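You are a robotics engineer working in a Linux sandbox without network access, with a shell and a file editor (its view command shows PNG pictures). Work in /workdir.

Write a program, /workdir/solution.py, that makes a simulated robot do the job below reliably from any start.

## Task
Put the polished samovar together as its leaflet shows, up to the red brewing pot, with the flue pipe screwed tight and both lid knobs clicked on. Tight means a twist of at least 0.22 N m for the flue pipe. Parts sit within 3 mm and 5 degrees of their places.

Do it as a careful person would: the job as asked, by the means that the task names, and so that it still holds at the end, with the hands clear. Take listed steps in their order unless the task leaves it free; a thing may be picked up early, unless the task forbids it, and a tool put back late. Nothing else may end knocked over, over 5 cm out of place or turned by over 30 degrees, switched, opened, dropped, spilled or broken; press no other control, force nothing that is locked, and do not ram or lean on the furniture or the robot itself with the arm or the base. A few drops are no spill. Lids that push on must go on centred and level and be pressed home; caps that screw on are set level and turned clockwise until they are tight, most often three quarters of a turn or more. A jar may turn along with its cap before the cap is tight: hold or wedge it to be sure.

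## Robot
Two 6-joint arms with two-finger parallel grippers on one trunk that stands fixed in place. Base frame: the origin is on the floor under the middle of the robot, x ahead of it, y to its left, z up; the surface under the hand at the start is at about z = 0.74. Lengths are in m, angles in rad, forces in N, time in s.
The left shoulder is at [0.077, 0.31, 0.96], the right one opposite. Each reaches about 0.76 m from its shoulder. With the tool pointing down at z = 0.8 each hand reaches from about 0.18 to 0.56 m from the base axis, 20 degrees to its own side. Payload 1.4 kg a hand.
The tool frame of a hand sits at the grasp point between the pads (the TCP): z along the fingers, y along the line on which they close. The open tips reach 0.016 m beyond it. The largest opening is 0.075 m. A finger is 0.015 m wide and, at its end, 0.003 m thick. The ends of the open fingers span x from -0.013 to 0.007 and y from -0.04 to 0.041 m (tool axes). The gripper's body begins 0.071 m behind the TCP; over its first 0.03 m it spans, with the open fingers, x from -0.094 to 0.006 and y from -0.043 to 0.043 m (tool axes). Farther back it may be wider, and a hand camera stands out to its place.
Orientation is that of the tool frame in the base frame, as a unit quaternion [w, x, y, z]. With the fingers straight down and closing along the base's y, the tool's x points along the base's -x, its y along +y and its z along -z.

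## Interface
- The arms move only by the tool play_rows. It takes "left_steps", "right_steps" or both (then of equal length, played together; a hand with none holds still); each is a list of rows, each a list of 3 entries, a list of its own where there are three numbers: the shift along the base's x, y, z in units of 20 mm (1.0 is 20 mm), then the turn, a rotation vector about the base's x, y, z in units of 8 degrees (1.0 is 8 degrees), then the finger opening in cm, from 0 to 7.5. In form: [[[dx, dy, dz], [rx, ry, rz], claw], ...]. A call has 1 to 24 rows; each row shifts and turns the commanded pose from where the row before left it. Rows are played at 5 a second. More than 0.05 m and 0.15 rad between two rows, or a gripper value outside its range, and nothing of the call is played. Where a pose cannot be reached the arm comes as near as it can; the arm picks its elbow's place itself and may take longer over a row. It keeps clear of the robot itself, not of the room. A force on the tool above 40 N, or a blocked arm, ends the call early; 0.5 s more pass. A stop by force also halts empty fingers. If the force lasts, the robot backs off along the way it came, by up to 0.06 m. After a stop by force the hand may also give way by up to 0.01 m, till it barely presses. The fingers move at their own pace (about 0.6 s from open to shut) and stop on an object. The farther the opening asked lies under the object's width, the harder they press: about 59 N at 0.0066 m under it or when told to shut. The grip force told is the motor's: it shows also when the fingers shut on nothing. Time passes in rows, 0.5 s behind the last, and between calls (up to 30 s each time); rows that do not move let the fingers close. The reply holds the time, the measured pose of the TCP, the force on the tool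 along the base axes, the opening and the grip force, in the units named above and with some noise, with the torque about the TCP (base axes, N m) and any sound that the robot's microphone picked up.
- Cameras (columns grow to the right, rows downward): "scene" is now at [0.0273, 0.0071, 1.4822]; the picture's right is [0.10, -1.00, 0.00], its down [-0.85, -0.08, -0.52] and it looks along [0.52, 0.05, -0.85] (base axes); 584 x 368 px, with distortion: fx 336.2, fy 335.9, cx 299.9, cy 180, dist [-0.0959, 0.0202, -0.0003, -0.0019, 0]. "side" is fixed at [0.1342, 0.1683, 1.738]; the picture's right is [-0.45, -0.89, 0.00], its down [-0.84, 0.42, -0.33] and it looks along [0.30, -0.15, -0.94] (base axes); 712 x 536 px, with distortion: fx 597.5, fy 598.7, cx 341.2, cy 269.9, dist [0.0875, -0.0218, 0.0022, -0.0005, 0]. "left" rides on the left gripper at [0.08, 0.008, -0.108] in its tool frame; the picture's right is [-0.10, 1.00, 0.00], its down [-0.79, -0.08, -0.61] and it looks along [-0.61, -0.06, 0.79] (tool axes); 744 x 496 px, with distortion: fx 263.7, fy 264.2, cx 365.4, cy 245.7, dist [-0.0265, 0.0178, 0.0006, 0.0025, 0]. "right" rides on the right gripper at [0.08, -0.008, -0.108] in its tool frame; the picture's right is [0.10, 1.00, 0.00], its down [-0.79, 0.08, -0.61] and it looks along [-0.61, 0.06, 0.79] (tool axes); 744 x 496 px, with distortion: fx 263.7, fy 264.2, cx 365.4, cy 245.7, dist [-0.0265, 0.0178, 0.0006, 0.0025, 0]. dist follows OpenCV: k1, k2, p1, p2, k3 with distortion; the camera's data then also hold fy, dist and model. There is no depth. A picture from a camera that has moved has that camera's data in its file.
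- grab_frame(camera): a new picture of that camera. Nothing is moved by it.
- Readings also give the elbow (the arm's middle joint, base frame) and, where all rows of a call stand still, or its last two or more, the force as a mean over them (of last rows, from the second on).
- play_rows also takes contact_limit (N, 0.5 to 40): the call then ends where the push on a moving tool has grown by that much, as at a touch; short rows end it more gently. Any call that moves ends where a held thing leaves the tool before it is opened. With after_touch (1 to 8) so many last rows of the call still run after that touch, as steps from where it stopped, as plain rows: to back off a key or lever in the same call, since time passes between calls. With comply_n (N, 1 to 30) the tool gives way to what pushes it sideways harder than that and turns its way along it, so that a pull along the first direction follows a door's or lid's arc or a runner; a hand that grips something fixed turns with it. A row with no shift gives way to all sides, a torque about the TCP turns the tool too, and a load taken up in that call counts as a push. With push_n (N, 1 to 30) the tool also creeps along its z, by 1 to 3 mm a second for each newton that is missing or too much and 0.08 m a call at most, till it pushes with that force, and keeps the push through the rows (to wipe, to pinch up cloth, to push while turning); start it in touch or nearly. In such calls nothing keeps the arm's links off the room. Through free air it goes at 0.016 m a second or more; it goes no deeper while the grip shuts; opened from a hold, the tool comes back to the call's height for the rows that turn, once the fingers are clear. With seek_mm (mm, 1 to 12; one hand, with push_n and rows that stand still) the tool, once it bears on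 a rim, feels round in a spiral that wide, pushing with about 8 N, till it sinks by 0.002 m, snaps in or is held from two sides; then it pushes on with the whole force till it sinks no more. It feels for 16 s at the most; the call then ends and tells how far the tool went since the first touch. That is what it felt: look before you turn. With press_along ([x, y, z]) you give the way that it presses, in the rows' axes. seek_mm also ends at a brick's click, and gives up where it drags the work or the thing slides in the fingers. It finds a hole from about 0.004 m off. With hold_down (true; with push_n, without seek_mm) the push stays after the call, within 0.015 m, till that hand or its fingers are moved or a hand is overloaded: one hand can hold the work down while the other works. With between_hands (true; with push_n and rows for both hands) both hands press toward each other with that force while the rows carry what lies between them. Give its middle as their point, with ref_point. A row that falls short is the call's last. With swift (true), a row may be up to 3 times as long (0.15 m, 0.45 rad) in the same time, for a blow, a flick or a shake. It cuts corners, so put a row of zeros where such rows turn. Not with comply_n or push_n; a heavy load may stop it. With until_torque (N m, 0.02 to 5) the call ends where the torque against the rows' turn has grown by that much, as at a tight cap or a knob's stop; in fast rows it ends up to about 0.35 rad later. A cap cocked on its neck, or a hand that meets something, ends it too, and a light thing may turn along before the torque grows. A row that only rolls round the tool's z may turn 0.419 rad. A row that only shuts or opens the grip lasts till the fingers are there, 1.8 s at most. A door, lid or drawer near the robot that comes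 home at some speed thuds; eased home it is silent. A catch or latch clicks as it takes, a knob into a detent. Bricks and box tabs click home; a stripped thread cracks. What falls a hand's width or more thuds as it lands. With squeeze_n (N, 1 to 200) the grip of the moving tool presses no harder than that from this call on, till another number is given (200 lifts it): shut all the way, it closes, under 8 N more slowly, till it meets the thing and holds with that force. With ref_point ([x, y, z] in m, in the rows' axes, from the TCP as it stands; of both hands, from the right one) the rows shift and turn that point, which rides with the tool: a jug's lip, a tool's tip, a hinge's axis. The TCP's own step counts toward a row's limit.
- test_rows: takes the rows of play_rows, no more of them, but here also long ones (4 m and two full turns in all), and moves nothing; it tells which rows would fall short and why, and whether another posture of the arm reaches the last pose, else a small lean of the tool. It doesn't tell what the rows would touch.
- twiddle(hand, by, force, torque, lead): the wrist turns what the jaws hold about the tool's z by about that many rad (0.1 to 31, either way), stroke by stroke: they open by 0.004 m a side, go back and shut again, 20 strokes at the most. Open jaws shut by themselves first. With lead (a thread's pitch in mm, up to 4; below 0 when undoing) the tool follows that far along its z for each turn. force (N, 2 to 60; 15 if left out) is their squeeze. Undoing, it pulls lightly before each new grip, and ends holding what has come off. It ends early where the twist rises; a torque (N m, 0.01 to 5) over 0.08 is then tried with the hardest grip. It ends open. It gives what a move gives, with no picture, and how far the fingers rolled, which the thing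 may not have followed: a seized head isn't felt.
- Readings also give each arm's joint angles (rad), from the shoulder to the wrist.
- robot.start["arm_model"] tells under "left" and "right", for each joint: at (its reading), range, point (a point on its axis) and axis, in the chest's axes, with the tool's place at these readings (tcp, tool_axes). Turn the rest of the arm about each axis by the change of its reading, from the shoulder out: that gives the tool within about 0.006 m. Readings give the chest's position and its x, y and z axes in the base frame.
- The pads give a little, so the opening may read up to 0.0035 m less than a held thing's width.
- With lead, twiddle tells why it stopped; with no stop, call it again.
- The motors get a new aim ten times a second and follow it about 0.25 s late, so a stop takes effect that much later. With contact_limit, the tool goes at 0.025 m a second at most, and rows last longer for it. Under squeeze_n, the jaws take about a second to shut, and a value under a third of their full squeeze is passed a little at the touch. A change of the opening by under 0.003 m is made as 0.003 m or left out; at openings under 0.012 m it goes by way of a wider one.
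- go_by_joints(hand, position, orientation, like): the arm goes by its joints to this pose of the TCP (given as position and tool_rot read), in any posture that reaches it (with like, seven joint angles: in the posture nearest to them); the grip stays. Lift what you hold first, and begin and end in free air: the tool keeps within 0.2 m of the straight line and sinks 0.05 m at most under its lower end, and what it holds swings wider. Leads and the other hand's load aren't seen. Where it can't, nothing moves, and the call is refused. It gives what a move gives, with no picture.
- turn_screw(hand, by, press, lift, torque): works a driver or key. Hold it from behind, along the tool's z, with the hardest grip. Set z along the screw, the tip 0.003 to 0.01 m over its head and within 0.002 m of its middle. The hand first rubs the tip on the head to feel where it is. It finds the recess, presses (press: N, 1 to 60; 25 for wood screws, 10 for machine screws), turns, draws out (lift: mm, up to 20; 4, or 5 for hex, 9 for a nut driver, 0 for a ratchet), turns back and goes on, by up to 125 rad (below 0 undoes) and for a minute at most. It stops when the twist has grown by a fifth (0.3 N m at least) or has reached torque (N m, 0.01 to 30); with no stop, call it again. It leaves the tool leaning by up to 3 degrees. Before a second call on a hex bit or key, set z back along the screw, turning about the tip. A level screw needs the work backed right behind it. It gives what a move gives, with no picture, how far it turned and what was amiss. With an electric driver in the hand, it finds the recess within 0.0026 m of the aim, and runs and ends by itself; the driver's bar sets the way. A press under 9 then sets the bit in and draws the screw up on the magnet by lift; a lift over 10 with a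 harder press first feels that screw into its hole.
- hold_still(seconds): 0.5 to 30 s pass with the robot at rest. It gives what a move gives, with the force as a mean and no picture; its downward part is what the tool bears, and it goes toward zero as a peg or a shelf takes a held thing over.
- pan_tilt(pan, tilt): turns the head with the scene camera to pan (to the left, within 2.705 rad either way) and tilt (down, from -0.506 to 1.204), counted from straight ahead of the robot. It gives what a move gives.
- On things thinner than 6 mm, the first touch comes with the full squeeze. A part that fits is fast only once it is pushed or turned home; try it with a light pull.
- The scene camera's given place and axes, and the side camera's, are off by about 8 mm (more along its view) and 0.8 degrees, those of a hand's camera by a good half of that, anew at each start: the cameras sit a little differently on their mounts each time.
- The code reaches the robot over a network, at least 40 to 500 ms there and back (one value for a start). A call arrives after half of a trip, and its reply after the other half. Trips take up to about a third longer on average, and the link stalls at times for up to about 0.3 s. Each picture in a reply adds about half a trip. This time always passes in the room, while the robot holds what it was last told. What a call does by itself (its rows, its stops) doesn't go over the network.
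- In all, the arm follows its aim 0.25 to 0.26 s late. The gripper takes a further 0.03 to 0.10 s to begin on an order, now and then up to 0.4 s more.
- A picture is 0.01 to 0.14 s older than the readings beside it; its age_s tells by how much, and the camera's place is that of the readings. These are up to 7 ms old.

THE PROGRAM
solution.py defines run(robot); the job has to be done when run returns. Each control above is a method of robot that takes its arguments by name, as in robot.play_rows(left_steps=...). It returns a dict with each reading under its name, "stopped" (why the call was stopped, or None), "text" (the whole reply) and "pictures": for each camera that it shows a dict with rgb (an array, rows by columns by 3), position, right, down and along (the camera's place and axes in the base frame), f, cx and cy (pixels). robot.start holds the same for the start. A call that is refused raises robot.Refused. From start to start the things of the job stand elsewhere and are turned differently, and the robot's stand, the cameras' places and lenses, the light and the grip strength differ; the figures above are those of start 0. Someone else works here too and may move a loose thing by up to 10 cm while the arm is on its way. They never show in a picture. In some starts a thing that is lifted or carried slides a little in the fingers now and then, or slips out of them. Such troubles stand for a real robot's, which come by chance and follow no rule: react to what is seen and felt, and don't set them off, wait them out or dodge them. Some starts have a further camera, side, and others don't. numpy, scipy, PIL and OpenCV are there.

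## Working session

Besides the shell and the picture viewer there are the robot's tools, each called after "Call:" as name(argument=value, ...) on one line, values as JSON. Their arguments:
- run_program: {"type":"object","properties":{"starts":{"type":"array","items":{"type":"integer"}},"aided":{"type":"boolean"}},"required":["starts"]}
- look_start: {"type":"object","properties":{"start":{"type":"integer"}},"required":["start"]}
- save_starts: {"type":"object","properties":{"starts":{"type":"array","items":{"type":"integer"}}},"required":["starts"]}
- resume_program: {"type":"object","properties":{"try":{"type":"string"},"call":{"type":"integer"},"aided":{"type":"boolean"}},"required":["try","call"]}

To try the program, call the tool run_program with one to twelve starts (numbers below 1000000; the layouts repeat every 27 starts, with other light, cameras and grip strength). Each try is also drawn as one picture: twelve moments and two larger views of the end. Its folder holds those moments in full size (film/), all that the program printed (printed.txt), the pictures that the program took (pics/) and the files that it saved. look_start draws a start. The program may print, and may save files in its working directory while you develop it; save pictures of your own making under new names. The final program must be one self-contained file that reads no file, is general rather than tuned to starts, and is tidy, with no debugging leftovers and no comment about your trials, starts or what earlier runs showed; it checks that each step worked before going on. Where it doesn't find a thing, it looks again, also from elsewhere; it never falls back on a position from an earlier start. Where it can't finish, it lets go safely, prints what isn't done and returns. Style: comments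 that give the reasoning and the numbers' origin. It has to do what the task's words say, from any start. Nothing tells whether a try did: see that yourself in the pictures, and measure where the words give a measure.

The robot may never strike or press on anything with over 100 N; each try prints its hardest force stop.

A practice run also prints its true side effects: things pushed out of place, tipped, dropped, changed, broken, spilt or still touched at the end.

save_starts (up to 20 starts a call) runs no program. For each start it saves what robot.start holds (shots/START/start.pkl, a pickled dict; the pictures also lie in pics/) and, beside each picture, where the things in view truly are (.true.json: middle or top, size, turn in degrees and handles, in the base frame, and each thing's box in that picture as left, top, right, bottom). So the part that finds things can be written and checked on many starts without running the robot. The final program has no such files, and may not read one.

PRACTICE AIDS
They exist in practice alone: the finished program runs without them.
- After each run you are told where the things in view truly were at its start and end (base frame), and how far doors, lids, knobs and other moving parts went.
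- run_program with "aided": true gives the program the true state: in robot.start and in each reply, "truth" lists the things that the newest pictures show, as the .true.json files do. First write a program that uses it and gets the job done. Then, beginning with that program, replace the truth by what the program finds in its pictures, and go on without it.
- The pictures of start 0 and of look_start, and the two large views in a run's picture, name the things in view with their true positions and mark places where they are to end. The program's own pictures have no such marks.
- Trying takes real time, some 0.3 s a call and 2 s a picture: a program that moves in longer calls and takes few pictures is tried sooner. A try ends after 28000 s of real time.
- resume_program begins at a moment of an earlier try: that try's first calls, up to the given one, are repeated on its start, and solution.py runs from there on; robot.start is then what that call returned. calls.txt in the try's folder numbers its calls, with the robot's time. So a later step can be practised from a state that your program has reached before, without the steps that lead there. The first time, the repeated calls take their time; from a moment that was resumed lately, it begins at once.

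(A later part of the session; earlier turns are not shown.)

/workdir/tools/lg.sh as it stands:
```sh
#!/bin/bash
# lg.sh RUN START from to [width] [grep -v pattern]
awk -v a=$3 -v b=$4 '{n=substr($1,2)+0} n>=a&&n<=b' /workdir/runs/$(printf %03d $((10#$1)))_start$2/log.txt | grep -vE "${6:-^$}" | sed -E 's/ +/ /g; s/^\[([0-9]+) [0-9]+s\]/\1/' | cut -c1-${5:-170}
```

```bash
cd /workdir && cat src/f_world.py src/j_a_search.py
```

```text
# ----------------------------------------------------------------------------
# What is known of the scene. One Kalman filter holds the arms' and cameras'
# calibration together with the parts' poses, so that a hand's place relative to
# a part is known to a fraction of a millimetre though neither is in the room.
# ----------------------------------------------------------------------------

def spread(shift_mm, turn_deg):
    """Six standard deviations, from one or three of each kind."""
    return np.concatenate([np.broadcast_to(shift_mm, 3) * MM, np.broadcast_to(turn_deg, 3) * DEG])


class Body:
    """Something whose pose relative to a parent is estimated. Without a parent it is in the room."""

    def __init__(self, world, parent, local, doubt=None, shape=None):
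        self.world, self.parent, self.local, self.shape = world, parent, local, shape
        self.slot = None if doubt is None else world.enrol(self, doubt)

    def pose(self):
        return self.parent.pose() @ self.local if self.parent else self.local

    def sensitivity(self):
        """How the pose changes with each number that the filter estimates."""
        out = (adjoint(inverse(self.local)) @ self.parent.sensitivity() if self.parent
               else np.zeros((6, len(self.world.cov))))
        if self.slot:
            out[:, self.slot] += np.eye(6)
        return out

    def correct(self, step):
        self.local = nudged(self.local, step)

    def root(self):
        return self.parent.root() if self.parent else self

    def rides_on(self, other):
        return self is other or bool(self.parent and self.parent.rides_on(other))


class Linkage(Body):
    """An arm. Its true tool pose follows from the motors' readings and from `local`: the error of
    its base (6), the joints' offsets (6), their sag under gravity (3) and their present play (6)."""

    PLAY = np.array([0.07, 0.08, 0.08, 0.12, 0.12, 0.2]) * DEG
    BACKLASH = 0.15 * DEG  # of the first joint, either way; gravity takes up that of the others

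    def __init__(self, world, side, start):
        doubt = np.concatenate([spread(12, 0.8), np.array([1, 1, 1, 3.5, 3, 3]) * DEG,
                                np.array([0.05, 0.12, 0.3]) * DEG, self.PLAY])
        super().__init__(world, None, np.zeros(21), doubt)
        self.side, self.load, self.q = side, 0.0, joints_read(side, start)
        self.fingers = {sign: Body(world, self, pose(), shape=FINGERS[sign]) for sign in FINGERS}
        self.read(start)
        self.mount = inverse(forward(side, self.q)) @ Picture(start["pictures"][side]).told
        self.camera = Body(world, self, self.mount, spread((3, 3, 6), 0.45))
        self.q_seen = self.q

    def read(self, reply):
        w, x, y, z = reply[self.side + "_tool_rot"]
        self.reading = pose(Rotation.from_quat([x, y, z, w]).as_matrix(), reply[self.side + "_position"])
        self.read_pose(self.reading)
        self.width = reply[self.side + "_grip_width"]
        for sign, finger in self.fingers.items():
            finger.local = pose(at=sign * self.width / 2 * EY)

    def read_pose(self, T):
        q = joints_for(self.side, T)
        q[0] = np.clip(self.q[0], q[0] - self.BACKLASH, q[0] + self.BACKLASH)
        self.q = q
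        self.torques = gravity_torques(chain(self.side, self.q), self.load)
        self.correct(0)

    def correct(self, step):
        self.local = self.local + step
        root = pose(at=shoulder(self.side))
        self.base = nudged(root, self.local[:6]) @ inverse(root)
        self.frames = self.frames_at(self.q, self.torques)

    def offsets(self, torques):
        return self.local[6:12] + self.local[15:] + np.r_[0, self.local[12:15], 0, 0] * torques

    def frames_at(self, q, torques=None):
        offsets = self.offsets(self.torques if torques is None else torques)
        return [self.base @ T for T in chain(self.side, q + offsets)]

    def posture(self, T):
        """The readings at which the tool truly is at T."""
        return joints_for(self.side, inverse(self.base) @ T) - self.offsets(self.torques)

    def pose(self):
        return self.frames[-1]

    def sensitivity(self):
        out, joints = np.zeros((6, len(self.world.cov))), jacobian(self.frames)
        out[:, self.slot] = np.hstack([adjoint(inverse(self.pose()) @ self.base @ pose(at=shoulder(self.side))),
                                       joints, joints[:, 1:4] * self.torques[1:4], joints])
        return out

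    def renew_play(self):
        """A joint that has moved since the last picture sits elsewhere in its play."""
        moved = np.abs(self.q - self.q_seen)
        kept = np.exp(-moved / 0.03 - moved.max() / 0.3)
        index = np.arange(self.slot.stop - 6, self.slot.stop)
        cov = self.world.cov
        cov[index] *= kept[:, None]
        cov[:, index] *= kept
        cov[index, index] += (1 - kept ** 2) * self.PLAY ** 2
        self.correct(np.r_[np.zeros(15), (kept - 1) * self.local[15:]])
        self.q_seen = self.q

    def shapes(self, q=None, stalk=True):
        """All that the arm is made of, with poses: as it stands, or in the posture q."""
        frames = self.frames if q is None else self.frames_at(q)
        return ([(finger.shape, frames[-1] @ finger.local) for finger in self.fingers.values()]
                + [(PALM, frames[-1])] + [(CAMERA_STALK, frames[-1])] * stalk
                + [(shape, frames[j]) for j, shape in LIMB_SHAPES])


# A part that is where it is thought to be shows about 0.7 of its edges; up to 0.3 are matched by chance.
FITS, CHANCE = 0.45, 0.3
Trial = collections.namedtuple("Trial", "evidence quality pose state")


class World:
    def __init__(self):
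        self.cov = np.zeros((0, 0))
        self.bodies, self.arms, self.things = [], [], []
        self.clutter = []  # clouds of points that stand for things outside the job
        self.heard = ""
        self.heading = 0.0  # of the table, which may stand askew to the robot
        self.table_edges = []
        self.trunk = Body(self, None, pose(), spread((8, 8, 1), (0.1, 0.1, 0.7)), TRUNK)

    def enrol(self, body, doubt):
        known = len(self.cov)
        self.cov = np.pad(self.cov, (0, len(doubt)))
        self.cov[known:, known:] = np.diag(np.square(doubt))
        self.bodies.append(body)
        return slice(known, len(self.cov))

    def correct(self, step):
        for body in self.bodies:
            body.correct(step[body.slot])

    def relation(self, base, body):
        """The pose of `body` in the frame of `base` (None: the room), and its sensitivity."""
        if base is None:
            return body.pose(), body.sensitivity()
        T = inverse(base.pose()) @ body.pose()
        return T, body.sensitivity() - adjoint(inverse(T)) @ base.sensitivity()

    def doubt(self, base, body):
        H = self.relation(base, body)[1]
        return np.sqrt(np.diag(H @ self.cov @ H.T))

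    def attach(self, body, parent):
        """From now on `body` moves with `parent`; what is known of it is kept."""
        local, H = self.relation(parent, body)
        F = np.eye(len(self.cov))
        F[body.slot] = H
        self.cov = F @ self.cov @ F.T
        body.parent, body.local = parent, local

    def turn(self, body, by):
        """Takes `body` to lie another way round: changed by the pose `by`, in its own axes."""
        A = adjoint(inverse(by))
        self.cov[body.slot] = A @ self.cov[body.slot]
        self.cov[:, body.slot] = self.cov[:, body.slot] @ A.T
        body.local = body.local @ by

    def loosen(self, body, doubt, about=None):
        """Allows for `body` having moved by `doubt`, in the axes of the pose `about`."""
        A = np.eye(6) if about is None else adjoint(inverse(body.pose()) @ about)
        self.cov[body.slot, body.slot] += A * np.square(doubt) @ A.T

    def reset(self, body, parent, local, doubt, about=None):
        """Forgets what was known of `body`."""
        body.parent, body.local = parent, local
        self.cov[body.slot], self.cov[:, body.slot] = 0, 0
        self.loosen(body, doubt, about)

    def insist(self, base, body, T, doubt, about):
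        """Takes it as measured that `body` is at T, relative to `base`, within `doubt` in the axes of `about`."""
        A = adjoint(inverse(about) @ body.pose())
        H = A @ self.relation(base, body)[1]
        gain = np.linalg.solve(H @ self.cov @ H.T + np.diag(np.square(doubt)), H @ self.cov).T
        self.correct(gain @ A @ change_between(body.pose(), T))
        self.shrink(gain @ H @ self.cov)

    def shrink(self, by):
        self.cov = self.cov - (by + by.T) / 2

    def placed(self, camera, first=None):
        """Every shape that `camera` may see, with its pose."""
        bodies = [first, self.trunk] + [thing for thing in self.things if thing.found]
        return ([(body.shape, body.pose()) for body in dict.fromkeys(bodies) if body]
                + [item for arm in self.arms for item in arm.shapes(stalk=camera is not arm.camera)])

    def outline(self, picture, body):
        return Outline(picture, picture.camera.pose(), self.placed(picture.camera, body))

    def in_plain_view(self, picture, body):
        """Whether most of `body` should show."""
        camera = picture.camera.pose()
        rays = apply(body.pose(), body.shape.coarse_skin) - camera[:3, 3]
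        free = cast(camera[:3, 3], unit(rays), self.placed(picture.camera, body)[1:])[0] > length(rays)
        return (free & picture.holds(picture.project(rays @ camera[:3, :3]))).mean() > 0.5

    def state(self):
        return self.cov.copy(), [(body.parent, body.local) for body in self.bodies]

    def restore(self, state):
        self.cov = state[0].copy()
        for body, (parent, local) in zip(self.bodies, state[1]):
            body.parent, body.local = parent, local
        for arm in self.arms:
            arm.correct(0)

    def trials(self, pictures, body, guesses):
        """Fits `body` to some pictures once for each of `guesses`, and gives the outcomes, the best first.
        A guess changes what is assumed beforehand, and returns by how much better its fit has to be."""
        before, trials = self.state(), []
        for guess in guesses:
            handicap = guess()
            qualities, counts = np.array([self._fit(picture, body) for picture in pictures]).T
            if counts.any():
                quality = np.average(qualities, weights=np.sqrt(counts))
                trials.append(Trial((quality - handicap - CHANCE) * counts.sum(), quality, body.pose(), self.state()))
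            self.restore(before)
        return sorted(trials, key=lambda trial: -trial.evidence)

    def sight(self, pictures, body, guesses=(lambda: 0,)):
        """Corrects the estimate by the best of the trials, if that fits. Gives its quality,
        or None if too little of the body is in view to tell."""
        for best in self.trials(pictures, body, guesses):
            if best.quality > FITS:
                self.restore(best.state)
            return best.quality

    def _fit(self, picture, body):
        """The quality of the fit to one picture, and how much it counts."""
        camera, outline = picture.camera, self.outline(picture, body)
        if len(outline.pixels) < 12:
            return 0, 0
        seen_as, H = self.relation(camera, body)
        prior, total = H @ self.cov @ H.T + 1e-12 * np.eye(6), np.zeros(len(self.cov))

        # Far from its expected place, a body is first looked for as a whole.
        middle = outline.local.mean(0)
        moves = [picture.project(apply(nudged(seen_as, 1e-5 * e), middle)) for e in np.eye(7, 6)]
        A = (np.array(moves[:6]) - moves[6]).T / 1e-5
        left = prior
        if np.trace(A @ prior @ A.T) > 2 ** 2:
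            weight = np.linalg.inv(A @ prior @ A.T + 0.3 * np.eye(2))
            total = self.cov @ H.T @ A.T @ weight @ outline.best_shift(picture, A @ prior @ A.T)
            left = prior - prior @ A.T @ weight @ A @ prior
            self.correct(total)
            outline = None
        J = (outline or self.outline(picture, body)).jacobian
        blur = np.clip(1.5 * np.sqrt(np.sum(J @ left * J) / max(len(J), 1)), 1.4, 5)

        while blur > 0.5:
            outline = outline or self.outline(picture, body)
            if len(outline.pixels) < 12:
                return 0, 0
            # Three more unknowns take up what all edges share: a shift and a swelling, in pixels.
            J = np.column_stack([outline.jacobian, outline.normals, outline.outward])
            H = self.relation(camera, body)[1]
            stiff = np.diag(np.r_[np.zeros(6), 1 / 0.15 ** 2, 1 / 0.15 ** 2, 1 / 0.2 ** 2])
            stiff[:6, :6] = np.linalg.inv(H @ self.cov @ H.T + 1e-12 * np.eye(6))
            offsets, weights = outline.candidates(picture, 2.5 * blur + 1.5)
            now = fit = np.r_[H @ total, 0, 0, 0]
            # Edges are good to about 0.45 px, the shapes to 0.2 mm, and errors are alike over some 12 px.
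            variance = (0.45 ** 2 + np.square(0.2 * MM * length(J[:, :3]))) * 12 / outline.spacing
            for tolerance in np.repeat([blur, max(0.7 * blur, 0.6)], 4):
                found, sure = matched(offsets, weights, J @ (fit - now), tolerance)
                w = sure * np.where(outline.signed, 1, 0.4) / variance
                information = stiff + J.T * w @ J
                fit = np.linalg.solve(information, J.T @ (w * (found + J @ now)))
            gain = self.cov @ H.T @ stiff[:6, :6]
            self.correct(gain @ fit[:6] - total)
            total = gain @ fit[:6]
            telling = np.where(outline.signed, 1, 0.25)
            blur, outline = blur / 2, None
        odd = fit[:6] @ stiff[:6, :6] @ fit[:6]
        learnt = np.linalg.inv(stiff[:6, :6]) - np.linalg.inv(information)[:6, :6]
        self.shrink(gain @ learnt @ gain.T)
        return np.average(sure, weights=telling) * ramp(odd, 90, 40), telling.sum()


# ----------------------------------------------------------------------------
# Finding things on the table
# ----------------------------------------------------------------------------

CELL = 5 * MM
GRID = np.moveaxis(np.mgrid[0.1:1.0:CELL, -0.6:0.95:CELL], 0, -1)  # all that the arms can reach, and the leaflet


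class Search:
    """A search of one picture for things that are missing."""

    def __init__(self, world, picture):
        self.world, self.picture = world, picture
        self.unexplained = np.ones(picture.size[::-1], np.float32)
        self.depth = self.unexplained * FAR
        self.pixels = picture.grid(2)
        self.rays = picture.rays(self.pixels + 0.5)
        self.explain(world.placed(picture.camera))

    def explain(self, placed):
        """Takes what these shapes account for, and what they hide, out of the search."""
        camera, (x, y) = self.picture.camera.pose(), self.pixels.T
        t, finish, owner = cast(camera[:3, 3], self.rays @ camera[:3, :3].T, placed)
        explained, depth = np.zeros_like(self.depth), np.full_like(self.depth, FAR)
        explained[y, x] = (owner >= 0) * np.where(finish == HAND, 1, ramp(self.picture.likeness[finish, y, x], 0, 0.5))
        explained[y, x] *= finish != WHITE
        depth[y, x] = t
        self.unexplained *= 1 - cv2.dilate(explained, np.ones((4, 4)))
        self.depth = np.minimum(self.depth, cv2.erode(depth, np.ones((2, 2))))

    def plan_view(self, image, z=TABLE_Z, grid=GRID):
        """The image as laid out over `grid` on the level z; zero where that does not show."""
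        points = apply(inverse(self.picture.camera.pose()), np.insert(grid, 2, z, axis=-1))
        pixels = self.picture.project(points)
        shows = self.picture.holds(pixels) & (points[..., 2] > 0.05) & (length(points) < sampled(self.depth, pixels))
        return sampled(image, pixels) * shows

    def likely(self, places):
        """Another kit lies along the table, with like knobs. Ours keeps within 0.4 m of its large parts."""
        large = [thing.first_place[:2] for thing in self.world.things
                 if thing.first_place is not None and thing.kind in (URN, FOOT, LID, POT)]
        along = rot_z(self.world.heading)[:2, 1]
        return 1 - 0.8 * ramp(np.abs((places - np.mean(large, 0)) @ along), 0.42, 0.55) if len(large) == 4 else 1

    def room_heading(self, roughly):
        """The direction that most lines of the table, the walls and the floor share, or are square to.
        Level lines keep their direction in a plan view, whatever their height."""
        plan = self.plan_view(self.picture.plain[..., 0])
        slopes = np.array(np.gradient(cv2.GaussianBlur(plan, (0, 0), 1.5)))[:, cv2.erode(plan, np.ones((15, 15))) > 0]
        headings = roughly + np.arange(-35, 35, 0.5) * DEG
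        votes = [np.minimum(length(slopes.T), 0.02) @ np.exp(-np.square(wrap(bearing(slopes) - heading, np.pi / 2) / (2 * DEG)))
                 for heading in headings]
        return headings[np.argmax(votes)]

    def table_edges(self):
        """For each side of the table, the outward direction and how far it surely reaches that way: up to
        0.15 m beyond our things, if it shows so far and keeps its colour."""
        middles = np.array([thing.middle()[:2] for thing in self.world.things])
        for quarter in range(4):
            out, along = rot_z(self.world.heading + quarter * np.pi / 2)[:2, :2].T
            reach = max(middles @ out) + np.arange(0, 0.17, CELL)
            lines = reach[:, None, None] * out + np.linspace(min(middles @ along), max(middles @ along), 80)[:, None] * along
            looks = np.dstack([self.plan_view(image, grid=lines) for image in cv2.split(self.picture.looks)]) * [1, 2.5, 2.5]
            for edge, inner, outer in zip(reach, looks, looks[3:]):
                # An edge makes a step of 0.3 to 1; shadows and things make 0.15 at most.
                shows = inner.any(1) & outer.any(1)
                if shows.sum() < 15 or length(np.median((outer - inner)[shows], 0)) > 0.2:
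                    break
            yield out, edge

    def spots(self, thing):
        """Where `thing` matches the picture's colours: a score and the likeliest poses for each spot."""
        picture, camera = self.picture, self.picture.camera.pose()
        group = [(each.shape, inverse(thing.pose()) @ each.pose()) for each in thing.group()]
        others, mark = self.world.placed(picture.camera), group[0][0].exact[0]
        centre = apply(group[0][1], mark.centre)

        def matches(lies, at, reach):
            """Each way of lying at its best place near `at`: (area explained, score, pose), the best first."""
            found = []
            for T in lies:
                T = shifted(T, np.r_[at - apply(T, centre)[:2], 0])
                spot = apply(inverse(camera) @ T, centre)
                patch = Patch(picture, camera, [(shape, T @ local) for shape, local in group] + others, len(group))
                shifts = np.mgrid[-1:1:13j, -1:1:13j].reshape(2, -1).T * reach * picture.focal[0] / length(spot)
                scores = patch.scores(picture.likeness, self.unexplained, shifts) * ramp(patch.area, 0, 20)
                ray = picture.rays(picture.project(spot) + shifts[scores.argmax()]) @ camera[:3, :3].T
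                T = shifted(T, on_level(camera[:3, 3], ray, apply(T, centre)[2])[0] - apply(T, centre))
                found.append(((scores.max() - 0.2) * patch.area, scores.max(), T))
            return sorted(found, key=lambda match: -match[0])

        # Where to begin: patches of its main finish that are of about its size.
        lies = [T for rest in thing.kind.rests[:None if thing.strayed else 1] for T in thing.kind.ways_to_lie(rest)]
        plan, table = (self.plan_view(image, apply(lies[0], centre)[2]) for image in (
            picture.likeness[mark.finish] * self.unexplained, picture.likeness[[TABLE, WHITE]].max(0)))
        near, round_it, table = (cv2.GaussianBlur(image, (0, 0), share * min(mark.radius, 0.05) / CELL)
                                 for image, share in ((plan, 0.45), (plan, 1.3), (table, 2)))
        # The table's edges are lines that are longer than any part.
        offsets = np.mgrid[-22:23, -22:23].T @ rot_z(self.world.heading)[:2, :2]
        lines = [cv2.morphologyEx(near, cv2.MORPH_OPEN, (np.abs(offset) <= 0.5).astype(np.uint8)) for offset in offsets.T]
        promise = (near - np.max([0.8 * round_it, *lines], 0)) * ramp(table, -0.3, 0.7) * self.likely(GRID)
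        promise[(np.abs(GRID) < (0.15, 0.41)).all(-1)] = 0  # under the robot's own plate
        for _ in range(8):
            if promise.max() < 0.04:
                return
            seed = GRID.reshape(-1, 2)[promise.argmax()]
            promise[length(GRID - seed) < 1.3 * mark.radius + 0.01] = 0
            _, score, T = matches(lies[::3], seed, min(mark.radius, 0.03) + 8 * MM)[0]
            if score > 0.2:
                poses, close = [], matches(lies, seed := apply(T, centre)[:2], 10 * MM)
                for *_, T in close:
                    if all(length(change_between(T, other)[3:]) > 25 * DEG for other in poses):
                        poses.append(T)
                promise[length(GRID - seed) < 1.3 * mark.radius] = 0
                yield close[0][1] * self.likely(seed), poses[:3]

    def finds(self, thing):
        """Fits its edges at each of the spots: (merit, trial), the best first."""
        world, camera = self.world, self.picture.camera

        def guess(T):
            middle = pose(at=apply(T, thing.shape.centre))
            world.reset(thing, None, T, spread((30, 30, 0.3), (0.2, 0.2, 8)), middle)
            ray = pose(swing(EZ, (middle - camera.pose())[:3, 3] + 1e-9))
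            world.insist(camera, thing, T, spread((2, 2, 999), 999), middle @ ray)
            return 0

        finds = []
        for score, poses in self.spots(thing):
            guesses = [functools.partial(guess, T) for T in poses]
            if score > 0.4 and (trials := world.trials([self.picture], thing.group()[0], guesses)):
                trial = max(trials, key=lambda trial: trial.quality)
                refuted = sum(length(apply(trial.pose, thing.shape.centre) - place) < 25 * MM for place in thing.false_places)
                finds.append((score + 2 * trial.quality - 0.3 * refuted, trial))
        return sorted(finds, key=lambda find: -find[0])

    def find(self, thing):
        finds = [find for find in self.finds(thing) if find[0] > 1.8]  # the thing itself scores about 0.85 + 2 * 0.7
        # Foot and lid look alike, and so do ring and crown: a spot is left to the one that it suits better.
        for other in self.world.things:
            if not other.found and {thing.kind, other.kind} in ({FOOT, LID}, {RING, CROWN}):
                for rival, its in self.finds(other):
                    finds = [(merit, own) for merit, own in finds
                             if merit > rival or length((own.pose - its.pose)[:2, 3]) > 30 * MM]
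        if finds:
            self.world.restore(finds[0][1].state)
            self.world.loosen(thing, spread((1, 1, 0), (0, 0, 3)), pose(at=thing.middle()))
            thing.set_found(True)
            for each in thing.group():
                each.first_place = each.middle() if each.first_place is None else each.first_place
            self.explain([(each.shape, each.pose()) for each in thing.group()])
            if thing.kind is LEAFLET:
                self.world.heading = self.room_heading(bearing(thing.pose()[:, 0]))

    def clutter(self):
        """Points that stand for the colourful things which are no part of the job. From one picture
        they are taken to fill each column that is hidden from the table up, to 0.13 m."""
        colourful = (length(self.picture.looks[..., 1:]) > 0.2) * self.unexplained
        known = cKDTree(np.vstack([thing.skin()[:, :2] for thing in self.world.things if thing.found]))
        filled, layers = known.query(GRID, distance_upper_bound=22 * MM)[0] > 1, []
        for z in TABLE_Z + np.arange(0.004, 0.13, 0.008):
            filled &= self.plan_view(colourful, z) > 0.5
            layers.append(np.insert(GRID[filled], 2, z, axis=1))
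        return layers
```

```bash
cd /workdir && cat src/i_space.py; grep -n "def call_in_doubt" -A8 src/*.py; grep -n "def set_found" -A14 src/*.py;  grep -n "def at_rest" -A16 src/*.py; grep -n "TRUNK *=" -B3 -A10 src/*.py
```

```text
# ----------------------------------------------------------------------------
# Keeping clear of things, and finding a way between them
# ----------------------------------------------------------------------------

REACH_SLACK = 0.07  # rad kept from the joints' ends, for friction, load and corrections
WAY_CLEARANCE = 20 * MM  # a moving hand trails its command by 10 mm and more
TIGHTEST = 2.6 * MM  # skins that cross have points nearer than this
HAND_BODY = np.vstack([PALM.coarse_skin, thinned(CAMERA_STALK.skin, 8 * MM)])


@functools.cache
def hand_balls(opening):
    """Points on a hand, and a margin for each that grows with its distance from the tips."""
    points = np.vstack([PALM.skin, CAMERA_STALK.skin]
                       + [shape.skin + sign * opening / 2 * EY for sign, shape in FINGERS.items()])
    points = np.vstack([thinned(points[(low < points[:, 2]) & (points[:, 2] <= high)], cell * MM)
                        for low, high, cell in ((-0.008, 1, 4), (-0.04, -0.008, 9), (-1, -0.04, 17))])
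    return np.column_stack([points, np.minimum(0.07 * (0.0154 - points[:, 2]), 6 * MM)])


@functools.cache
def limb_balls():
    return [(joint, np.column_stack([np.linspace(a, b, int(length(np.subtract(b, a)) / 25) + 2)]) * MM, r * MM)
            for joint, a, b, r in LIMBS if joint > 1]


def swollen(placed, by):
    """Clouds of points round the placed shapes, `by` m farther out."""
    return [apply(T, shape.coarse_skin) + by * way for shape, T in placed for way in np.vstack([np.eye(3), -np.eye(3)])]


class Space:
    """What one arm has to keep clear of, as a cloud of points."""

    def __init__(self, arm, but=(), also=(), other_arm=True):
        self.arm = arm
        clouds = [apply(arm.world.trunk.pose(), TRUNK.skin), *also]
        clouds += [thing.skin() for thing in arm.world.things if thing.found and thing not in but and thing is not arm.held]
        for other in arm.world.arms:
            if other_arm and other is not arm:
                clouds += swollen(other.shapes(), 20 * MM)  # the robot stops well before its arms meet
        self.tree = cKDTree(np.vstack(clouds + arm.world.clutter), balanced_tree=False, compact_nodes=False)

    def gaps(self, q, opening, within, load=None):
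        """Clearance of each point of the arm, and of the thing `load` in its hand, up to `within`."""
        frames, hand = self.arm.frames_at(q), hand_balls(round(opening, 3))
        groups = [(apply(frames[-1], hand[:, :3]), hand[:, 3])]
        groups += [(apply(frames[joint], points), radius) for joint, points, radius in limb_balls()]
        if load:
            groups.append((apply(frames[-1] @ load.local, load.shape.coarse_skin), 0))
        gaps = [np.minimum(self.tree.query(points, distance_upper_bound=within + np.max(margin))[0],
                           points[:, 2] - TABLE_Z + 1 * MM) - margin for points, margin in groups]
        return np.minimum(np.concatenate(gaps), within)

    def gap(self, q):
        arm = self.arm
        return self.gaps(q, arm.width if arm.held else arm.opening, 40 * MM, arm.held).min()

    def detours(self, ends):
        """Postures to try on the way: first some above its two ends, then ever wilder mixes of those."""
        arm, known = self.arm, list(ends)
        # Higher up, the hand may have to draw back, or to lean back about what it holds.
        for up, (back, lean), q in itertools.product((0.04, 0.1, 0.18), ((0, 0), (0.07, 0), (0.03, 0.45)), ends):
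            T, (out, across, _) = arm.frames_at(q)[-1], rot_z(q[0]).T
            pivot = pose(at=(T @ arm.held.local if arm.held else T)[:3, 3])
            above = arm.posture(shifted(pivot, up * EZ - back * out) @ pose(rot_of(-lean * across)) @ inverse(pivot) @ T)
            if slack(above) > REACH_SLACK:
                known.append(above)
                yield above
        dice = np.random.default_rng(0)
        for wildness in np.linspace(0.1, 0.5, 400):
            one, other = dice.choice(known, 2)
            q = dice.normal(one + (other - one) * dice.random(6).round(), wildness)
            if slack(q := np.clip(q, JOINT_LOW + REACH_SLACK, JOINT_HIGH - REACH_SLACK)) > REACH_SLACK / 2:
                yield q

    def way_to(self, goal):
        """Postures that lead the arm to `goal`, if any. A tree of clear legs grows from each end till they meet."""
        ends = [self.arm.q, goal]
        # The ends lie near things, so less room is asked for there.
        at_ends = np.array([min(gap, 0.6 * gap) - 1.5 * MM for gap in map(self.gap, ends)])

        def toward(start, end):
            """The last clear posture on the straight way from `start` to `end`."""
            whole, done, last = sweep(end - start), 0, start
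            while done < whole:
                q = start + (end - start) * done / whole
                need = min(clearance, *(at_ends + 0.08 * sweep(ends - q)))
                if (spare := self.gap(q) - need) < 0:
                    return last
                done, last = done + spare + max(need, 6 * MM), q
            return end

        def nearest(tree, q):
            return min(tree, key=lambda way: sweep(way[-1] - q))

        for clearance in (WAY_CLEARANCE, WAY_CLEARANCE / 3):
            trees = [[end] for end in ends[:1]], [[end] for end in ends[1:]]
            for aim, k in itertools.product([goal, *self.detours(ends)], (0, 1)):
                branch = nearest(trees[k], aim)
                if sweep((q := toward(branch[-1], aim)) - branch[-1]) < 10 * MM and q is not goal:
                    continue
                trees[k].append(branch := branch + [q])
                other = nearest(trees[1 - k], q)
                if toward(q, other[-1]) is other[-1]:
                    rest, way = (branch + other[::-1])[::1 - 2 * k], []
                    while len(rest) > 1:  # leaves out the corners that can be cut
                        rest = rest[next(i for i in range(len(rest) - 1, 0, -1)
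                                         if i == 1 or toward(rest[0], rest[i]) is rest[i]):]
                        way.append(rest[0])
                    return way


def sweep(change):
    """About how far (m) the farthest point of an arm moves when its joints change by so much."""
    return length(change * [0.55, 0.55, 0.4, 0.3, 0.22, 0.16])


# ----------------------------------------------------------------------------
# Choosing the hand and the grip for a move
# ----------------------------------------------------------------------------

HOVER = 40 * MM  # from this far above a hand takes its first look


def way_in(tool):
    """The fingers come from as nearly above as they can without sweeping sideways."""
    return unit(EZ - tool[2, 1] * tool[:3, 1])


def workable(tool):
    """The fingers point downward, and close along a line that is not too steep."""
    return tool[2, 2] < 0 and abs(tool[2, 1]) < 0.55


def trunk_gap(side, q):
    """The robot may refuse to go within 10 mm of its trunk, and it judges that by the motors' readings."""
    return TRUNK.distance(apply(forward(side, q), HAND_BODY), 20 * MM).min()


def effort(space, tool, opening, rise):
    """How awkward it is to work with the tool at this pose, and to rise from it."""
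    low = space.arm.posture(tool)
    if slack(low) < REACH_SLACK:
        return np.inf
    high = space.arm.posture(shifted(tool, rise * way_in(tool)))
    if slack(high) < REACH_SLACK:
        return np.inf
    gaps = space.gaps(low, opening, 20 * MM)
    for q in (high, (low + high) / 2):
        if gaps.min() > TIGHTEST:
            gaps = np.minimum(gaps, space.gaps(q, opening, 20 * MM))
    if gaps.min() <= TIGHTEST:
        return np.inf
    by_trunk = min(trunk_gap(space.arm.side, q) for q in (low, high))
    # A nearly straight elbow magnifies the motors' jitter; a leaning hand sees less well and
    # meets the part askew.
    return (np.square(1 - gaps / (20 * MM)).sum() / 25 + 3 * ramp(min(low[2], high[2]), 1.3, 0.6) ** 2
            + ramp(min(slack(low), slack(high)), 0.4, REACH_SLACK) + 0.1 * low[5] ** 2
            + 2 * (1 + tool[2, 2]) + 6 * abs(tool[2, 1]) + 12 * ramp(by_trunk, 20 * MM, 0)
            + sum(2 * (length(change_between(T, tool) / spread(80, 25)) < 1) for T in space.arm.balked))


@dataclasses.dataclass
class Move:
    cost: float = np.inf
    arm: Arm = None
    grip: Grip = None
    tool: np.ndarray = None  # in the thing's frame
    goal: np.ndarray = None

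    def __bool__(self):
        return self.arm is not None


class Planner:
    """Weighs the ways of moving one thing."""

    def __init__(self, thing, but=(), also=()):
        self.thing = thing
        self.spaces = {arm: Space(arm, [thing, *but], also, other_arm=False) for arm in thing.world.arms}
        self.efforts = {}

    def effort(self, arm, tool, opening, rise):
        key = arm, (tool + 1e-7).round(4).tobytes(), opening, rise
        if key not in self.efforts:
            self.efforts[key] = effort(self.spaces[arm], tool, opening, rise)
        return self.efforts[key]

    def picks(self, start=None, grips=None):
        """The ways of picking the thing up from the pose `start`, or from where it is, best first."""
        if start is None:
            start, arm = self.thing.pose(), self.thing.parent
            if arm in self.spaces:
                return [Move(0, arm, arm.grip, inverse(self.thing.local))] if not grips or arm.grip in grips else []
        picks = [Move(grip.cost + self.effort(arm, T, grip.opening, HOVER), arm, grip, tool)
                 for grip in grips or self.thing.kind.grips for tool, T in zip(grip.tools, start @ grip.askew @ grip.tools)
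                 if workable(T) for arm in self.spaces]
        return sorted((pick for pick in picks if pick.cost < np.inf), key=lambda pick: pick.cost)

    def pick_cost(self, start=None):
        return min((pick.cost for pick in self.picks(start)), default=np.inf)

    def best(self, picks, goals, rise=HOVER):
        """The easiest move that begins with one of `picks` and ends at one of the poses `goals`."""
        best = Move()
        for pick, goal in itertools.product(picks, goals):
            if pick.cost > best.cost - 0.05:
                break
            if workable(T := goal @ pick.tool):
                cost = pick.cost + self.effort(pick.arm, T, pick.grip.opening, rise)
                if cost < best.cost:
                    best = dataclasses.replace(pick, cost=cost, goal=goal)
        return best


# ----------------------------------------------------------------------------
# Choosing where a hand's camera looks from
# ----------------------------------------------------------------------------

STANCES = [(abs(lean - 10) / 120 + (roll / 130) ** 2, rot_y(-lean * DEG) @ DOWN @ rot_z(roll * DEG))
           for lean in (-15, 10, 35, 60) for roll in range(-100, 101, 25)]


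def viewpoint(arms, thing, T, slant, unlike=(), blocking=(), lowest=0):
    """The arm and the tool's pose that best show `thing` at T: from `slant` rad off its axis, and from another
    side than the cameras at the places `unlike`. The arm keeps off the placed shapes `blocking` and above `lowest`."""
    middle, options = apply(T, thing.shape.centre), []
    costs, rots = map(np.array, zip(*STANCES))
    elevations = (24, 36, 50, 66) if slant < 80 * DEG else (6, 12, 18, 24)
    for azimuth, elevation in itertools.product(range(0, 360, 18), elevations):
        way = rot_z(azimuth * DEG) @ rot_y(-elevation * DEG) @ EX
        cost = (((np.arccos(abs(way @ T[:3, 2])) - slant) / (22 * DEG)) ** 2
                + sum(4 * max(way @ unit(place - middle), 0) ** 2 for place in unlike))
        for arm, distance in itertools.product(arms, (0.19, 0.24, 0.3, 0.37)):
            eye = middle + (distance + 0.4 * thing.shape.radius) * way
            facing = rot_z(bearing(eye - shoulder(arm.side))) @ rots
            right, down, ahead = (-way @ facing @ arm.mount[:3, :3]).T
            # The lower part of the picture shows the hand itself.
            for k in np.flatnonzero((np.abs(right) < 0.9 * ahead) & (np.abs(down + 0.2 * ahead) < 0.42 * ahead)):
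                options.append((cost + distance / 0.1 + costs[k], arm, facing[k], eye))

    marks = apply(T, thing.shape.coarse_skin[::len(thing.shape.coarse_skin) // 50 + 1])
    placed = [(other.shape, other.pose()) for other in thing.world.things if other.found and other is not thing]
    placed += [(TRUNK, thing.world.trunk.pose()), *blocking]
    clouds = [apply(T, thing.shape.skin), *swollen(blocking, 10 * MM)]
    spaces = {arm: Space(arm, also=clouds, other_arm=False) for arm in arms}
    best = np.inf, None, None
    for cost, arm, rot, eye in sorted(options, key=lambda option: option[0]):
        if cost > best[0] - 0.3:
            break
        q = arm.posture(tool := pose(rot, eye - rot @ arm.mount[:3, 3]))
        if slack(q) > REACH_SLACK and tool[2, 3] > lowest and spaces[arm].gaps(q, arm.opening, 36 * MM).min() > 35 * MM:
            hidden = cast(eye, unit(marks - eye), placed + arm.shapes(q, stalk=False))[0] < length(marks - eye) - 3 * MM
            seen = apply(inverse(tool @ arm.mount), marks)
            cut_off = (np.abs(seen[:, :2]) > seen[:, 2:] * [1.25, 0.83]).any()  # a little inside the picture's edges
            cost += 5 * hidden.mean() + 3 * cut_off + ramp(q[2], 1.1, 0.6)
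            best = min(best, (cost, arm, tool), key=lambda option: option[0])
    return best[1:]


src/h_parts.py:160:    def call_in_doubt(self):
src/h_parts.py-161-        self.examined, self.strayed = False, True
src/h_parts.py-162-
src/h_parts.py-163-    def group(self):
src/h_parts.py-164-        """Itself and all that it carries, the largest first."""
src/h_parts.py-165-        return sorted((thing for thing in self.world.things if thing.rides_on(self)), key=lambda t: -t.shape.radius)
src/h_parts.py-166-
src/h_parts.py-167-
src/h_parts.py:135:    def set_found(self, found, maybe_hidden=False):
src/h_parts.py-136-        self.examined, self.seat, self.maybe_hidden = False, None, maybe_hidden
src/h_parts.py-137-        self.strayed |= not found
src/h_parts.py-138-        for thing in self.group():
src/h_parts.py-139-            thing.found = found
src/h_parts.py-140-
src/h_parts.py-141-    def middle(self):
src/h_parts.py-142-        return apply(self.pose(), self.shape.centre)
src/h_parts.py-143-
src/h_parts.py-144-    def skin(self):
src/h_parts.py-145-        return apply(self.pose(), self.shape.skin)
src/h_parts.py-146-
src/h_parts.py-147-    def hangs_over(self, thing):
src/h_parts.py-148-        """Whether `thing` would knock it on being lifted."""
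src/h_parts.py-149-        gaps = [self.shape.distance(apply(inverse(self.pose()), thing.skin() + lift * MM * EZ), 3 * MM).min()
src/h_parts.py:62:    def at_rest(self, T):
src/h_parts.py-63-        """The pose nearest to T in which it rests on the table."""
src/h_parts.py-64-        tilt = min(self.rests, key=lambda rest: abs(rest * DEG - angle_between(T[:3, 2], EZ)))
src/h_parts.py-65-        axis = rot_z(bearing(T[:, 2])) @ rot_y(tilt * DEG) @ EZ
src/h_parts.py-66-        return self.on_table(pose(swing(T[:3, 2], axis) @ T[:3, :3]), *apply(T, self.shape.centre)[:2])
src/h_parts.py-67-
src/h_parts.py-68-    def ways_to_lie(self, rest):
src/h_parts.py-69-        """Poses on the table, turned by steps that move its far end by about 15 mm."""
src/h_parts.py-70-        T = self.on_table(pose(rot_x(rest * DEG)))
src/h_parts.py-71-        if rest % 180 == 0 and self.fold == TURNS or self in (FOOT, LID):  # their pads and pins hardly show
src/h_parts.py-72-            return [T]
src/h_parts.py-73-        span = 2.4 if self is LEAFLET else 2 * np.pi / (1 if rest else self.fold)
src/h_parts.py-74-        reach = length(apply(T, self.shape.skin)[:, :2]).max()
src/h_parts.py-75-        return [pose(rot_z(yaw)) @ T for yaw in np.linspace(-span / 2, span / 2, int(span * reach / 0.018) + 4, False)]
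src/h_parts.py-76-
src/h_parts.py-77-    def alike(self, T):
src/h_parts.py-78-        """The poses that cannot be told from T."""
src/c_arm.py-102-         (2, (-60, 0, 60), (-60, 0, 245), 40), (3, (0, 0, -10), (0, 0, 45), 48), (3, (-80, 0, 74), (-35, 0, 74), 38)]
src/c_arm.py-103-LIMB_SHAPES = [(j, Shape(rough=[rod(HAND, a - 0.6 * r * unit(np.subtract(b, a)),
src/c_arm.py-104-                                    b + 0.6 * r * unit(np.subtract(b, a)), r)])) for j, a, b, r in LIMBS]
src/c_arm.py:105:TRUNK = Shape(box(HAND, (-80, 161), (-415, 415), (805, 890)),
src/c_arm.py-106-              rough=[box(HAND, (-80, 125), (-400, 400), (740, 805)), rod(HAND, (-40, 0, 890), (-40, 0, 1400), 45)])
src/c_arm.py-107-
src/c_arm.py-108-
```

```bash
cd /workdir && sh tools/lg.sh 51 15 145 170 260 | head -40; cat exp/dev.py | head -80
```

```text
145 look s urn70 hold75 foot78 pot73 pipe57 lid75 key64 crow68 ring60 hand62 hand59 cap81 knob83 knob81
145 PRINT Trying again: no hand can get at the vent ring
145 Traceback (most recent call last):
145 PRINT Giving up: too many setbacks. Not fitted: the lid, the urn, the brewing pot, the crown, the vent ring, the flue pipe, the brewing pot lid, the tap key, the lid knob, the lid knob, the handle, the handle.
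147 TEXT right hand out of reach, approached as far as the arm can: row 3 (row 3: the arm would meet the robot's body; short by 0.007 m and 0.0 rad)
147 TEXT right joints allow a turn about the tool's z of: [3.142, 0.0]
150 TEXT right hand out of reach, approached as far as the arm can: row 2 (row 2: the arm would meet the robot's body; short by 0.009 m and 0.017 rad)
153 TEXT right hand out of reach, approached as far as the arm can: row 2 (row 2: the arm would meet the robot's body; short by 0.009 m and 0.017 rad)
156 TEXT right hand out of reach, approached as far as the arm can: row 2 (row 2: the arm would meet the robot's body; short by 0.007 m and 0.0 rad)
159 TEXT right hand out of reach, approached as far as the arm can: row 2 (row 2: the arm would meet the robot's body; short by 0.01 m and 0.017 rad)
162 TEXT right hand out of reach, approached as far as the arm can: row 2 (row 2: the arm would meet the robot's body; short by 0.009 m and 0.017 rad)
165 TEXT right hand out of reach, approached as far as the arm can: row 2 (row 2: the arm would meet the robot's body; short by 0.01 m and 0.017 rad)
167 VERDICT urn-foot 29 pipe 244 ['106:the vent ring has been moved', '119:the vent ring is not where it was seen', '130:no hand can get at the vent ring', '133:no hand can get at the vent ring', '136:no hand can get at the vent ring', '139:no hand can get at 
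# ---- development hooks ----
import pickle,time,sys,os,json
np.set_printoptions(precision=1,suppress=True,linewidth=200)
U=spread(1,1);LOG=open('log.txt','w');D=dict(pic=0,call=0,t=0,truth={},robot=None);SNAPS=open('snaps.pkl','wb')
_print=print
def log(*a,raw=0):
    if not raw: flush()
    _print(f"[{D['call']} {D['t']:.0f}s]",*a,file=LOG,flush=True)
KIND={'samovar foot':'foot','vent ring':'ring','samovar urn':'urn','flue pipe':'pipe','samovar lid':'lid','lid knob':'knob','samovar crown':'crown','red brewing pot':'pot','brewing pot lid':'cap','tap key':'key','samovar handle':'handle','polishing holder':'holder'}
def true_pose(t):
    k=KIND[t['name']];R=rot_z(t['yaw']*DEG);c=np.array(t['centre'])
    if k=='handle': return pose(R@rot_x(np.pi/2),c)
    if k=='pipe':
        if t['tilt']<80: return None
        R=R@rot_y(np.pi/2);return pose(R,c-R@[0,0,.068])
    if t['tilt']>1: return None
    c=c-R@{'urn':[0,-.027,0],'pot':[.002,0,0],'holder':[.068,0,0]}.get(k,[0,0,0]);c[2]=t['foot_top_z'][0]
    return pose(R,c)
SHORT={id(globals()[k.upper()].shape):k for k in [*KIND.values(),'leaflet']}
def nm(t): return SHORT.get(id(t.shape),'f') if t else '-'
class Spy:
    def __init__(s,robot): s.r=robot;s.start=robot.start;s.Refused=robot.Refused;D['robot']=s
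    def __getattr__(s,n):
        def f(**kw):
            if n!='grab_frame': flush()
            r=getattr(s.r,n)(**kw);D['call']+=1;D['t']=r.get('t',D['t']);D['last']=r
            if r.get('pictures'): D['pic']+=1;D['data']=list(r['pictures'].values())[0];D['truth']=[u for u in D['truth'] if u['name'] not in [v['name'] for v in r.get('truth',[])]]+r.get('truth',[])
            if n=='hold_still': log('HOLD')
            if r.get('stopped'): log('STOPPED',r['stopped'])
            for l in r.get('text','').split('\n'):
                if l and not l.startswith(('left_','right_','t:','chest','head pan')) and (k:=''.join(c for c in l if not c.isdigit())) not in D.setdefault('common',set()):
                    log('TEXT',l[:400],raw=1)
                    if not any(x in l for x in ('heard','short','command')): D['common'].add(k)
            return r
        return f
def hook(cls,name,after=None,before=None):
    f=getattr(cls,name)
    def g(*a,**k):
        if before: before(*a,**k)
        r=f(*a,**k)
        if after: after(r,*a,**k)
        return r
    setattr(cls,name,g)
def true_of(t):
    c=[u for u in D['truth'] if KIND.get(u['name'])==nm(t)]
    return min(c,key=lambda u:length(u['centre']-t.middle())) if c else None
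PEND=[];FITLOG=[]
def flush():
    for n,c,p in PEND:
        w=p.camera.world;a=p.camera.parent;arm=isinstance(a,Linkage)
        pickle.dump(dict(pic=n,call=c,side=a.side if arm else 'scene',cam=p.camera.pose(),tool=a.pose() if arm else None,width=a.width if arm else 0,things=[(nm(t),t.pose(),None,nm(t.parent) if isinstance(t.parent,Thing) else 'arm' if t.parent else None) for t in w.things if t.found],truth=D['truth']),SNAPS);SNAPS.flush()
    if PEND: log('look',''.join(getattr(p.camera.parent,'side','s')[0] for n,c,p in PEND),' '.join(FITLOG),raw=1)
    PEND.clear();FITLOG.clear()
hook(Eyes,'picture',lambda p,*a:PEND.append((D['pic'],D['call'],p)),lambda *a:FITLOG and flush())
hook(World,'sight',lambda q,w,ps,b,*g:q is not None and not g and nm(b)!='f' and FITLOG.append(f'{nm(b)[:4]}{q*100:.0f}'))
def tr(u): return f"true {np.array(u['centre'][:2])*1e3} {np.array(u['foot_top_z'])*1e3} t{u['tilt']} y{u['yaw']}" if u else ''
_track=Eyes.track
def track(e,ps,seen,moved):
    T0=moved.local;q=_track(e,ps,seen,moved);T=seen.pose();d=change_between(T0,moved.local)
    FITLOG.append(f"| {nm(seen)} q{(q or 0)*100:.0f} d{length(d[:3])*1e3:.1f},{length(d[3:])/DEG:.1f} {T[:3,3]*1e3} t{angle_between(T[:3,2],EZ)/DEG:.1f} {tr(true_of(seen))}");return q
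Eyes.track=track
hook(Poll,'count',lambda r,p,*a,**k:FITLOG.append(f"| TURN {nm(t:=p.thing)} {'' if r else 'NOFIT '}lead {p.lead:.1f} yaw {bearing(t.pose()[:,2*(t.kind.fold==TURNS)])/DEG:.0f} t{angle_between(t.pose()[:3,2],EZ)/DEG:.0f} {tr(true_of(t))}"))
hook(Search,'find',lambda r,s,t:FITLOG.append(f"| FIND {nm(t)} {t.middle()*1e3 if t.found else 'NO'}"))
def after_glide(r,a,T,*x,**k):
    spot=a.held.local[:,3] if a.held else [0,0,0,1]
    log('  glide',a.side[0],'err',((a.pose()-T)@spot)[:3]*1e3,'z %.1f'%((a.pose()@spot)[2]*1e3),a.reply[a.side+'_force'],a.reply[a.side+'_moment'][2] if 'push' in k else 'L' if 'learn' in k else '','dw %.1f'%((a.width-a.grip.width)*1e3) if a.held and abs(a.width-a.grip.width+.001)>.002 else '')
hook(Arm,'glide',after_glide)
hook(Arm,'set_opening',lambda r,a,*x,**k:log('  opening %.1f width %.1f'%(a.opening*1e3,a.width*1e3),a.reply[a.side+'_gripper_force']))
hook(Space,'way_to',lambda r,s,g:log('  way',s.arm.side[0],r and len(r),g))
import io
def _named():
    N={}
    for k,v in globals().items():
        if isinstance(v,Kind): N.update({k:v,k+'s':v.shape},**{f'{k}{i}':g for i,g in enumerate(v.grips)})
    return dict(N,pe=PIPE_END,f1=FINGERS[1],f2=FINGERS[-1],robot=D['robot'],**{f'seat{i}':s for i,s in enumerate(SEATS)})
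def save_state(h,name):
    ids={id(v):k for k,v in _named().items()};P=pickle.Pickler(f:=open(f'state_{name}.pkl','wb'));P.persistent_id=lambda o:ids.get(id(o)) or ('class'+o.__name__ if isinstance(o,type) and globals().get(o.__name__) is o else None)
    R=[a.reply for a in h.arms]
    for a in h.arms: a.reply=None
    P.dump((h,D['call']));f.close()
```

```bash
cd /workdir && cat tools/y2.py && for s in 4; do grep -nE "ASKEW|SLACK|PRINT|STOPPED" runs/051_start$s/log.txt | cut -c1-160; done; sh tools/lg.sh 51 4 425 570 150 "look|VIEW|way" | awk '{printf "%s | ", $0} END{print ""}' | sed -E 's/glide ([lr]) err \[[^]]*\]/\1/g' | cut -c1-7000
```

```text
"""y2.py RUN START from: true yaws at each picture"""
import pickle,numpy as np,sys,glob
d=glob.glob(f'/workdir/runs/{int(sys.argv[1]):03d}_start{sys.argv[2]}')[0];f=open(d+'/snaps.pkl','rb');last=None
while 1:
    try: x=pickle.load(f)
    except EOFError: break
    if x['call']<int(sys.argv[3]): continue
    u={t['name']:t for t in x['truth']};F,R,U,P=(u[k] for k in('samovar foot','vent ring','samovar urn','flue pipe'))
    r=(F['yaw'],R['yaw'],U['yaw'],(P['yaw']-F['yaw'])%360,(U['yaw']-F['yaw']+30)%60-30,*[round(1e3*v) for v in F['centre'][:2]])
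    if r!=last: print(x['call'],'foot %d ring %d urn %d pipe-foot %d | askew %d | at %d %d'%r)
    last=r
49:[34 81s] PRINT Trying again: the vent ring is not where it was seen
368:[423 646s] ASKEW -14.0 true urn-foot -14 pipe 110
386:[445 678s] SLACKENED
402:[468 704s] PRINT Trying again: the urn had turned on the foot
448:[523 777s] ASKEW 24.3 true urn-foot 25 pipe 107
465:[544 807s] SLACKENED
480:[568 845s] PRINT Trying again: the urn had turned on the foot
511:[610 912s] ASKEW 8.8 true urn-foot 9 pipe 109
530:[633 944s] SLACKENED
543:[653 965s] PRINT Trying again: the urn had turned on the foot
428 l z 954.2 [1.4, -3.7, 0.9] L  | 430 l z 923.5 [0.6, -1.8, 0.6] L  | 431 l z 925.3 [-0.2, -0.3, -1.5] L  | 436 opening 24.0 width 32.8 55.4 | 437 l z 794.4 [-2.7, 2.9, 9.1] 0.02  | 438 l z 793.6 [-2.0, 2.2, 12.8] -0.25  | 439 l z 793.5 [-1.9, 1.2, 13.0] -0.19  | 440 l z 793.5 [-1.1, 0.7, 14.2] -0.1  | 441 l z 793.6 [2.6, 0.0, 15.5] -0.08  | 442 l z 793.5 [-2.3, 1.0, 12.7] -0.1  | 443 l z 793.5 [-1.4, 1.7, 12.3] -0.08  | 444 l z 793.7 [-2.0, 2.2, 11.5] -0.06  | 445 bear 2 z 796.4 [2.1, -3.4, 2.5] | 445 SLACKENED | 448 opening 56.0 width 55.6 0.1 | 449 l z 968.3 [-4.9, 5.7, -2.9]  | 453 l z 924.4 [0.3, -2.2, 1.8] L  | 454 l z 922.0 [-0.2, 0.3, 1.0] L  | 456 l z 892.8 [0.0, -0.3, 1.1] L  | 457 l z 895.0 [1.6, -1.7, -0.1] L  | 458 l z 893.1 [1.1, 0.2, 1.1] L  | 462 opening 0.0 width 4.3 56.6 | 466 opening 30.0 width 30.4 0.0 | 467 l z 932.3 [-0.6, 2.1, -2.4]  | 468 PRINT Trying again: the urn had turned on the foot | 470 opening 30.0 width 30.4 0.1 | 471 l z 991.8 [-2.5, 2.5, -1.6]  | 475 l z 954.2 [3.3, -5.7, 2.1] L  | 476 l z 957.4 [1.3, -2.5, -0.3] L  | 478 l z 924.7 [0.7, 0.2, 0.2] L  | 479 l z 925.8 [0.3, 1.6, -3.2] L  | 484 opening 24.0 width 33.3 55.7 | 485 l z 796.8 [3.1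, -3.4, 6.7] 0.04  | 486 l z 796.8 [1.1, -4.4, 5.2] 0.27  | 489 opening 56.0 width 56.3 0.0 | 493 l z 925.5 [-0.4, 0.2, -0.9] L  | 494 opening 0.0 width 32.9 56.7 | 495 l z 794.8 [-3.7, 1.1, 12.1] 0.09  | 496 l z 794.3 [-3.1, 1.2, 12.4] 0.29  | 497 l z 791.3 [-1.7, 2.8, 11.6] 0.09  | 498 l z 790.8 [-3.4, 1.0, 12.4] 0.06  | 499 l z 790.9 [-3.1, 1.3, 13.7] 0.1  | 500 l z 790.9 [-2.8, 2.4, 13.6] 0.09  | 501 l z 792.2 [-2.9, 4.8, 3.6] 0.1  | 502 l z 792.2 [-4.4, 4.5, 3.2] 0.34  | 503 l z 790.6 [-3.9, 5.1, 11.1] 0.39  | 504 l z 790.7 [1.4, 1.2, 14.0] 0.35  | 505 l z 789.0 [-2.8, 2.8, 14.0] 0.25  | 506 l z 788.7 [-0.3, 1.7, 13.7] 0.07  | 507 l z 788.1 [-1.8, 3.2, 14.9] 0.24  | 508 l z 786.2 [0.8, -0.5, 17.4] 0.09  | 509 l z 786.4 [4.6, -3.8, 15.6] 0.09  | 510 l z 785.9 [-1.6, 4.1, 13.9] 0.09  | 511 l z 785.9 [0.5, 0.5, 15.6] 0.02  | 512 l z 788.1 [3.0, -1.2, 5.7] 0.34  | 513 l z 786.3 [0.9, 0.8, 13.6] 0.51  | 514 bear 2 z 788.3 [1.1, -2.1, 3.2] | 518 opening 56.0 width 56.5 0.0 | 519 l z 958.9 [-2.5, 2.5, -1.5]  | 523 ASKEW 24.3 true urn-foot 25 pipe 107 | 528 l z 952.5 [2.1, -2.7, 1.7] L  | 530 l z 924.6 [0.6, -1.4, 1.4] L  | 535 opening 24.0 width 32.9 55.3 | 536 l z 794.9 [-0.7, 0.7, 11.0] -0.05  | 537 l z 794.2 [-3.3, 3.1, 10.9] -0.37  | 538 l z 794.2 [-1.1, 2.0, 12.6] -0.22  | 539 l z 794.3 [-2.4, 3.0, 11.5] -0.1  | 540 l z 794.2 [-3.1, 3.7, 11.7] -0.08  | 541 l z 794.2 [-1.6, -0.8, 14.4] -0.04  | 542 l z 794.1 [-1.1, -0.7, 14.0] -0.07  | 543 l z 794.0 [-2.9, 3.4, 11.8] -0.11  | 544 bear 2 z 796.6 [0.8, -0.8, 3.0] | 544 SLACKENED | 547 opening 56.0 width 55.6 0.1 | 548 l z 964.5 [-2.2, 2.6, -1.7]  | 555 r z 923.0 [0.4, -0.2, 2.2] L  | 556 r z 922.4 [2.4, 2.2, 0.5] L  | 558 r z 894.7 [-0.5, 0.8, 0.9] L  | 562 opening 0.0 width 4.1 57.0 | 566 opening 30.0 width 30.1 0.1 | 567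 r z 932.9 [-0.9, 0.6, -2.2]  | 568 PRINT Trying again: the urn had turned on the foot | 570 opening 30.0 width 30.1 0.2 | 
```

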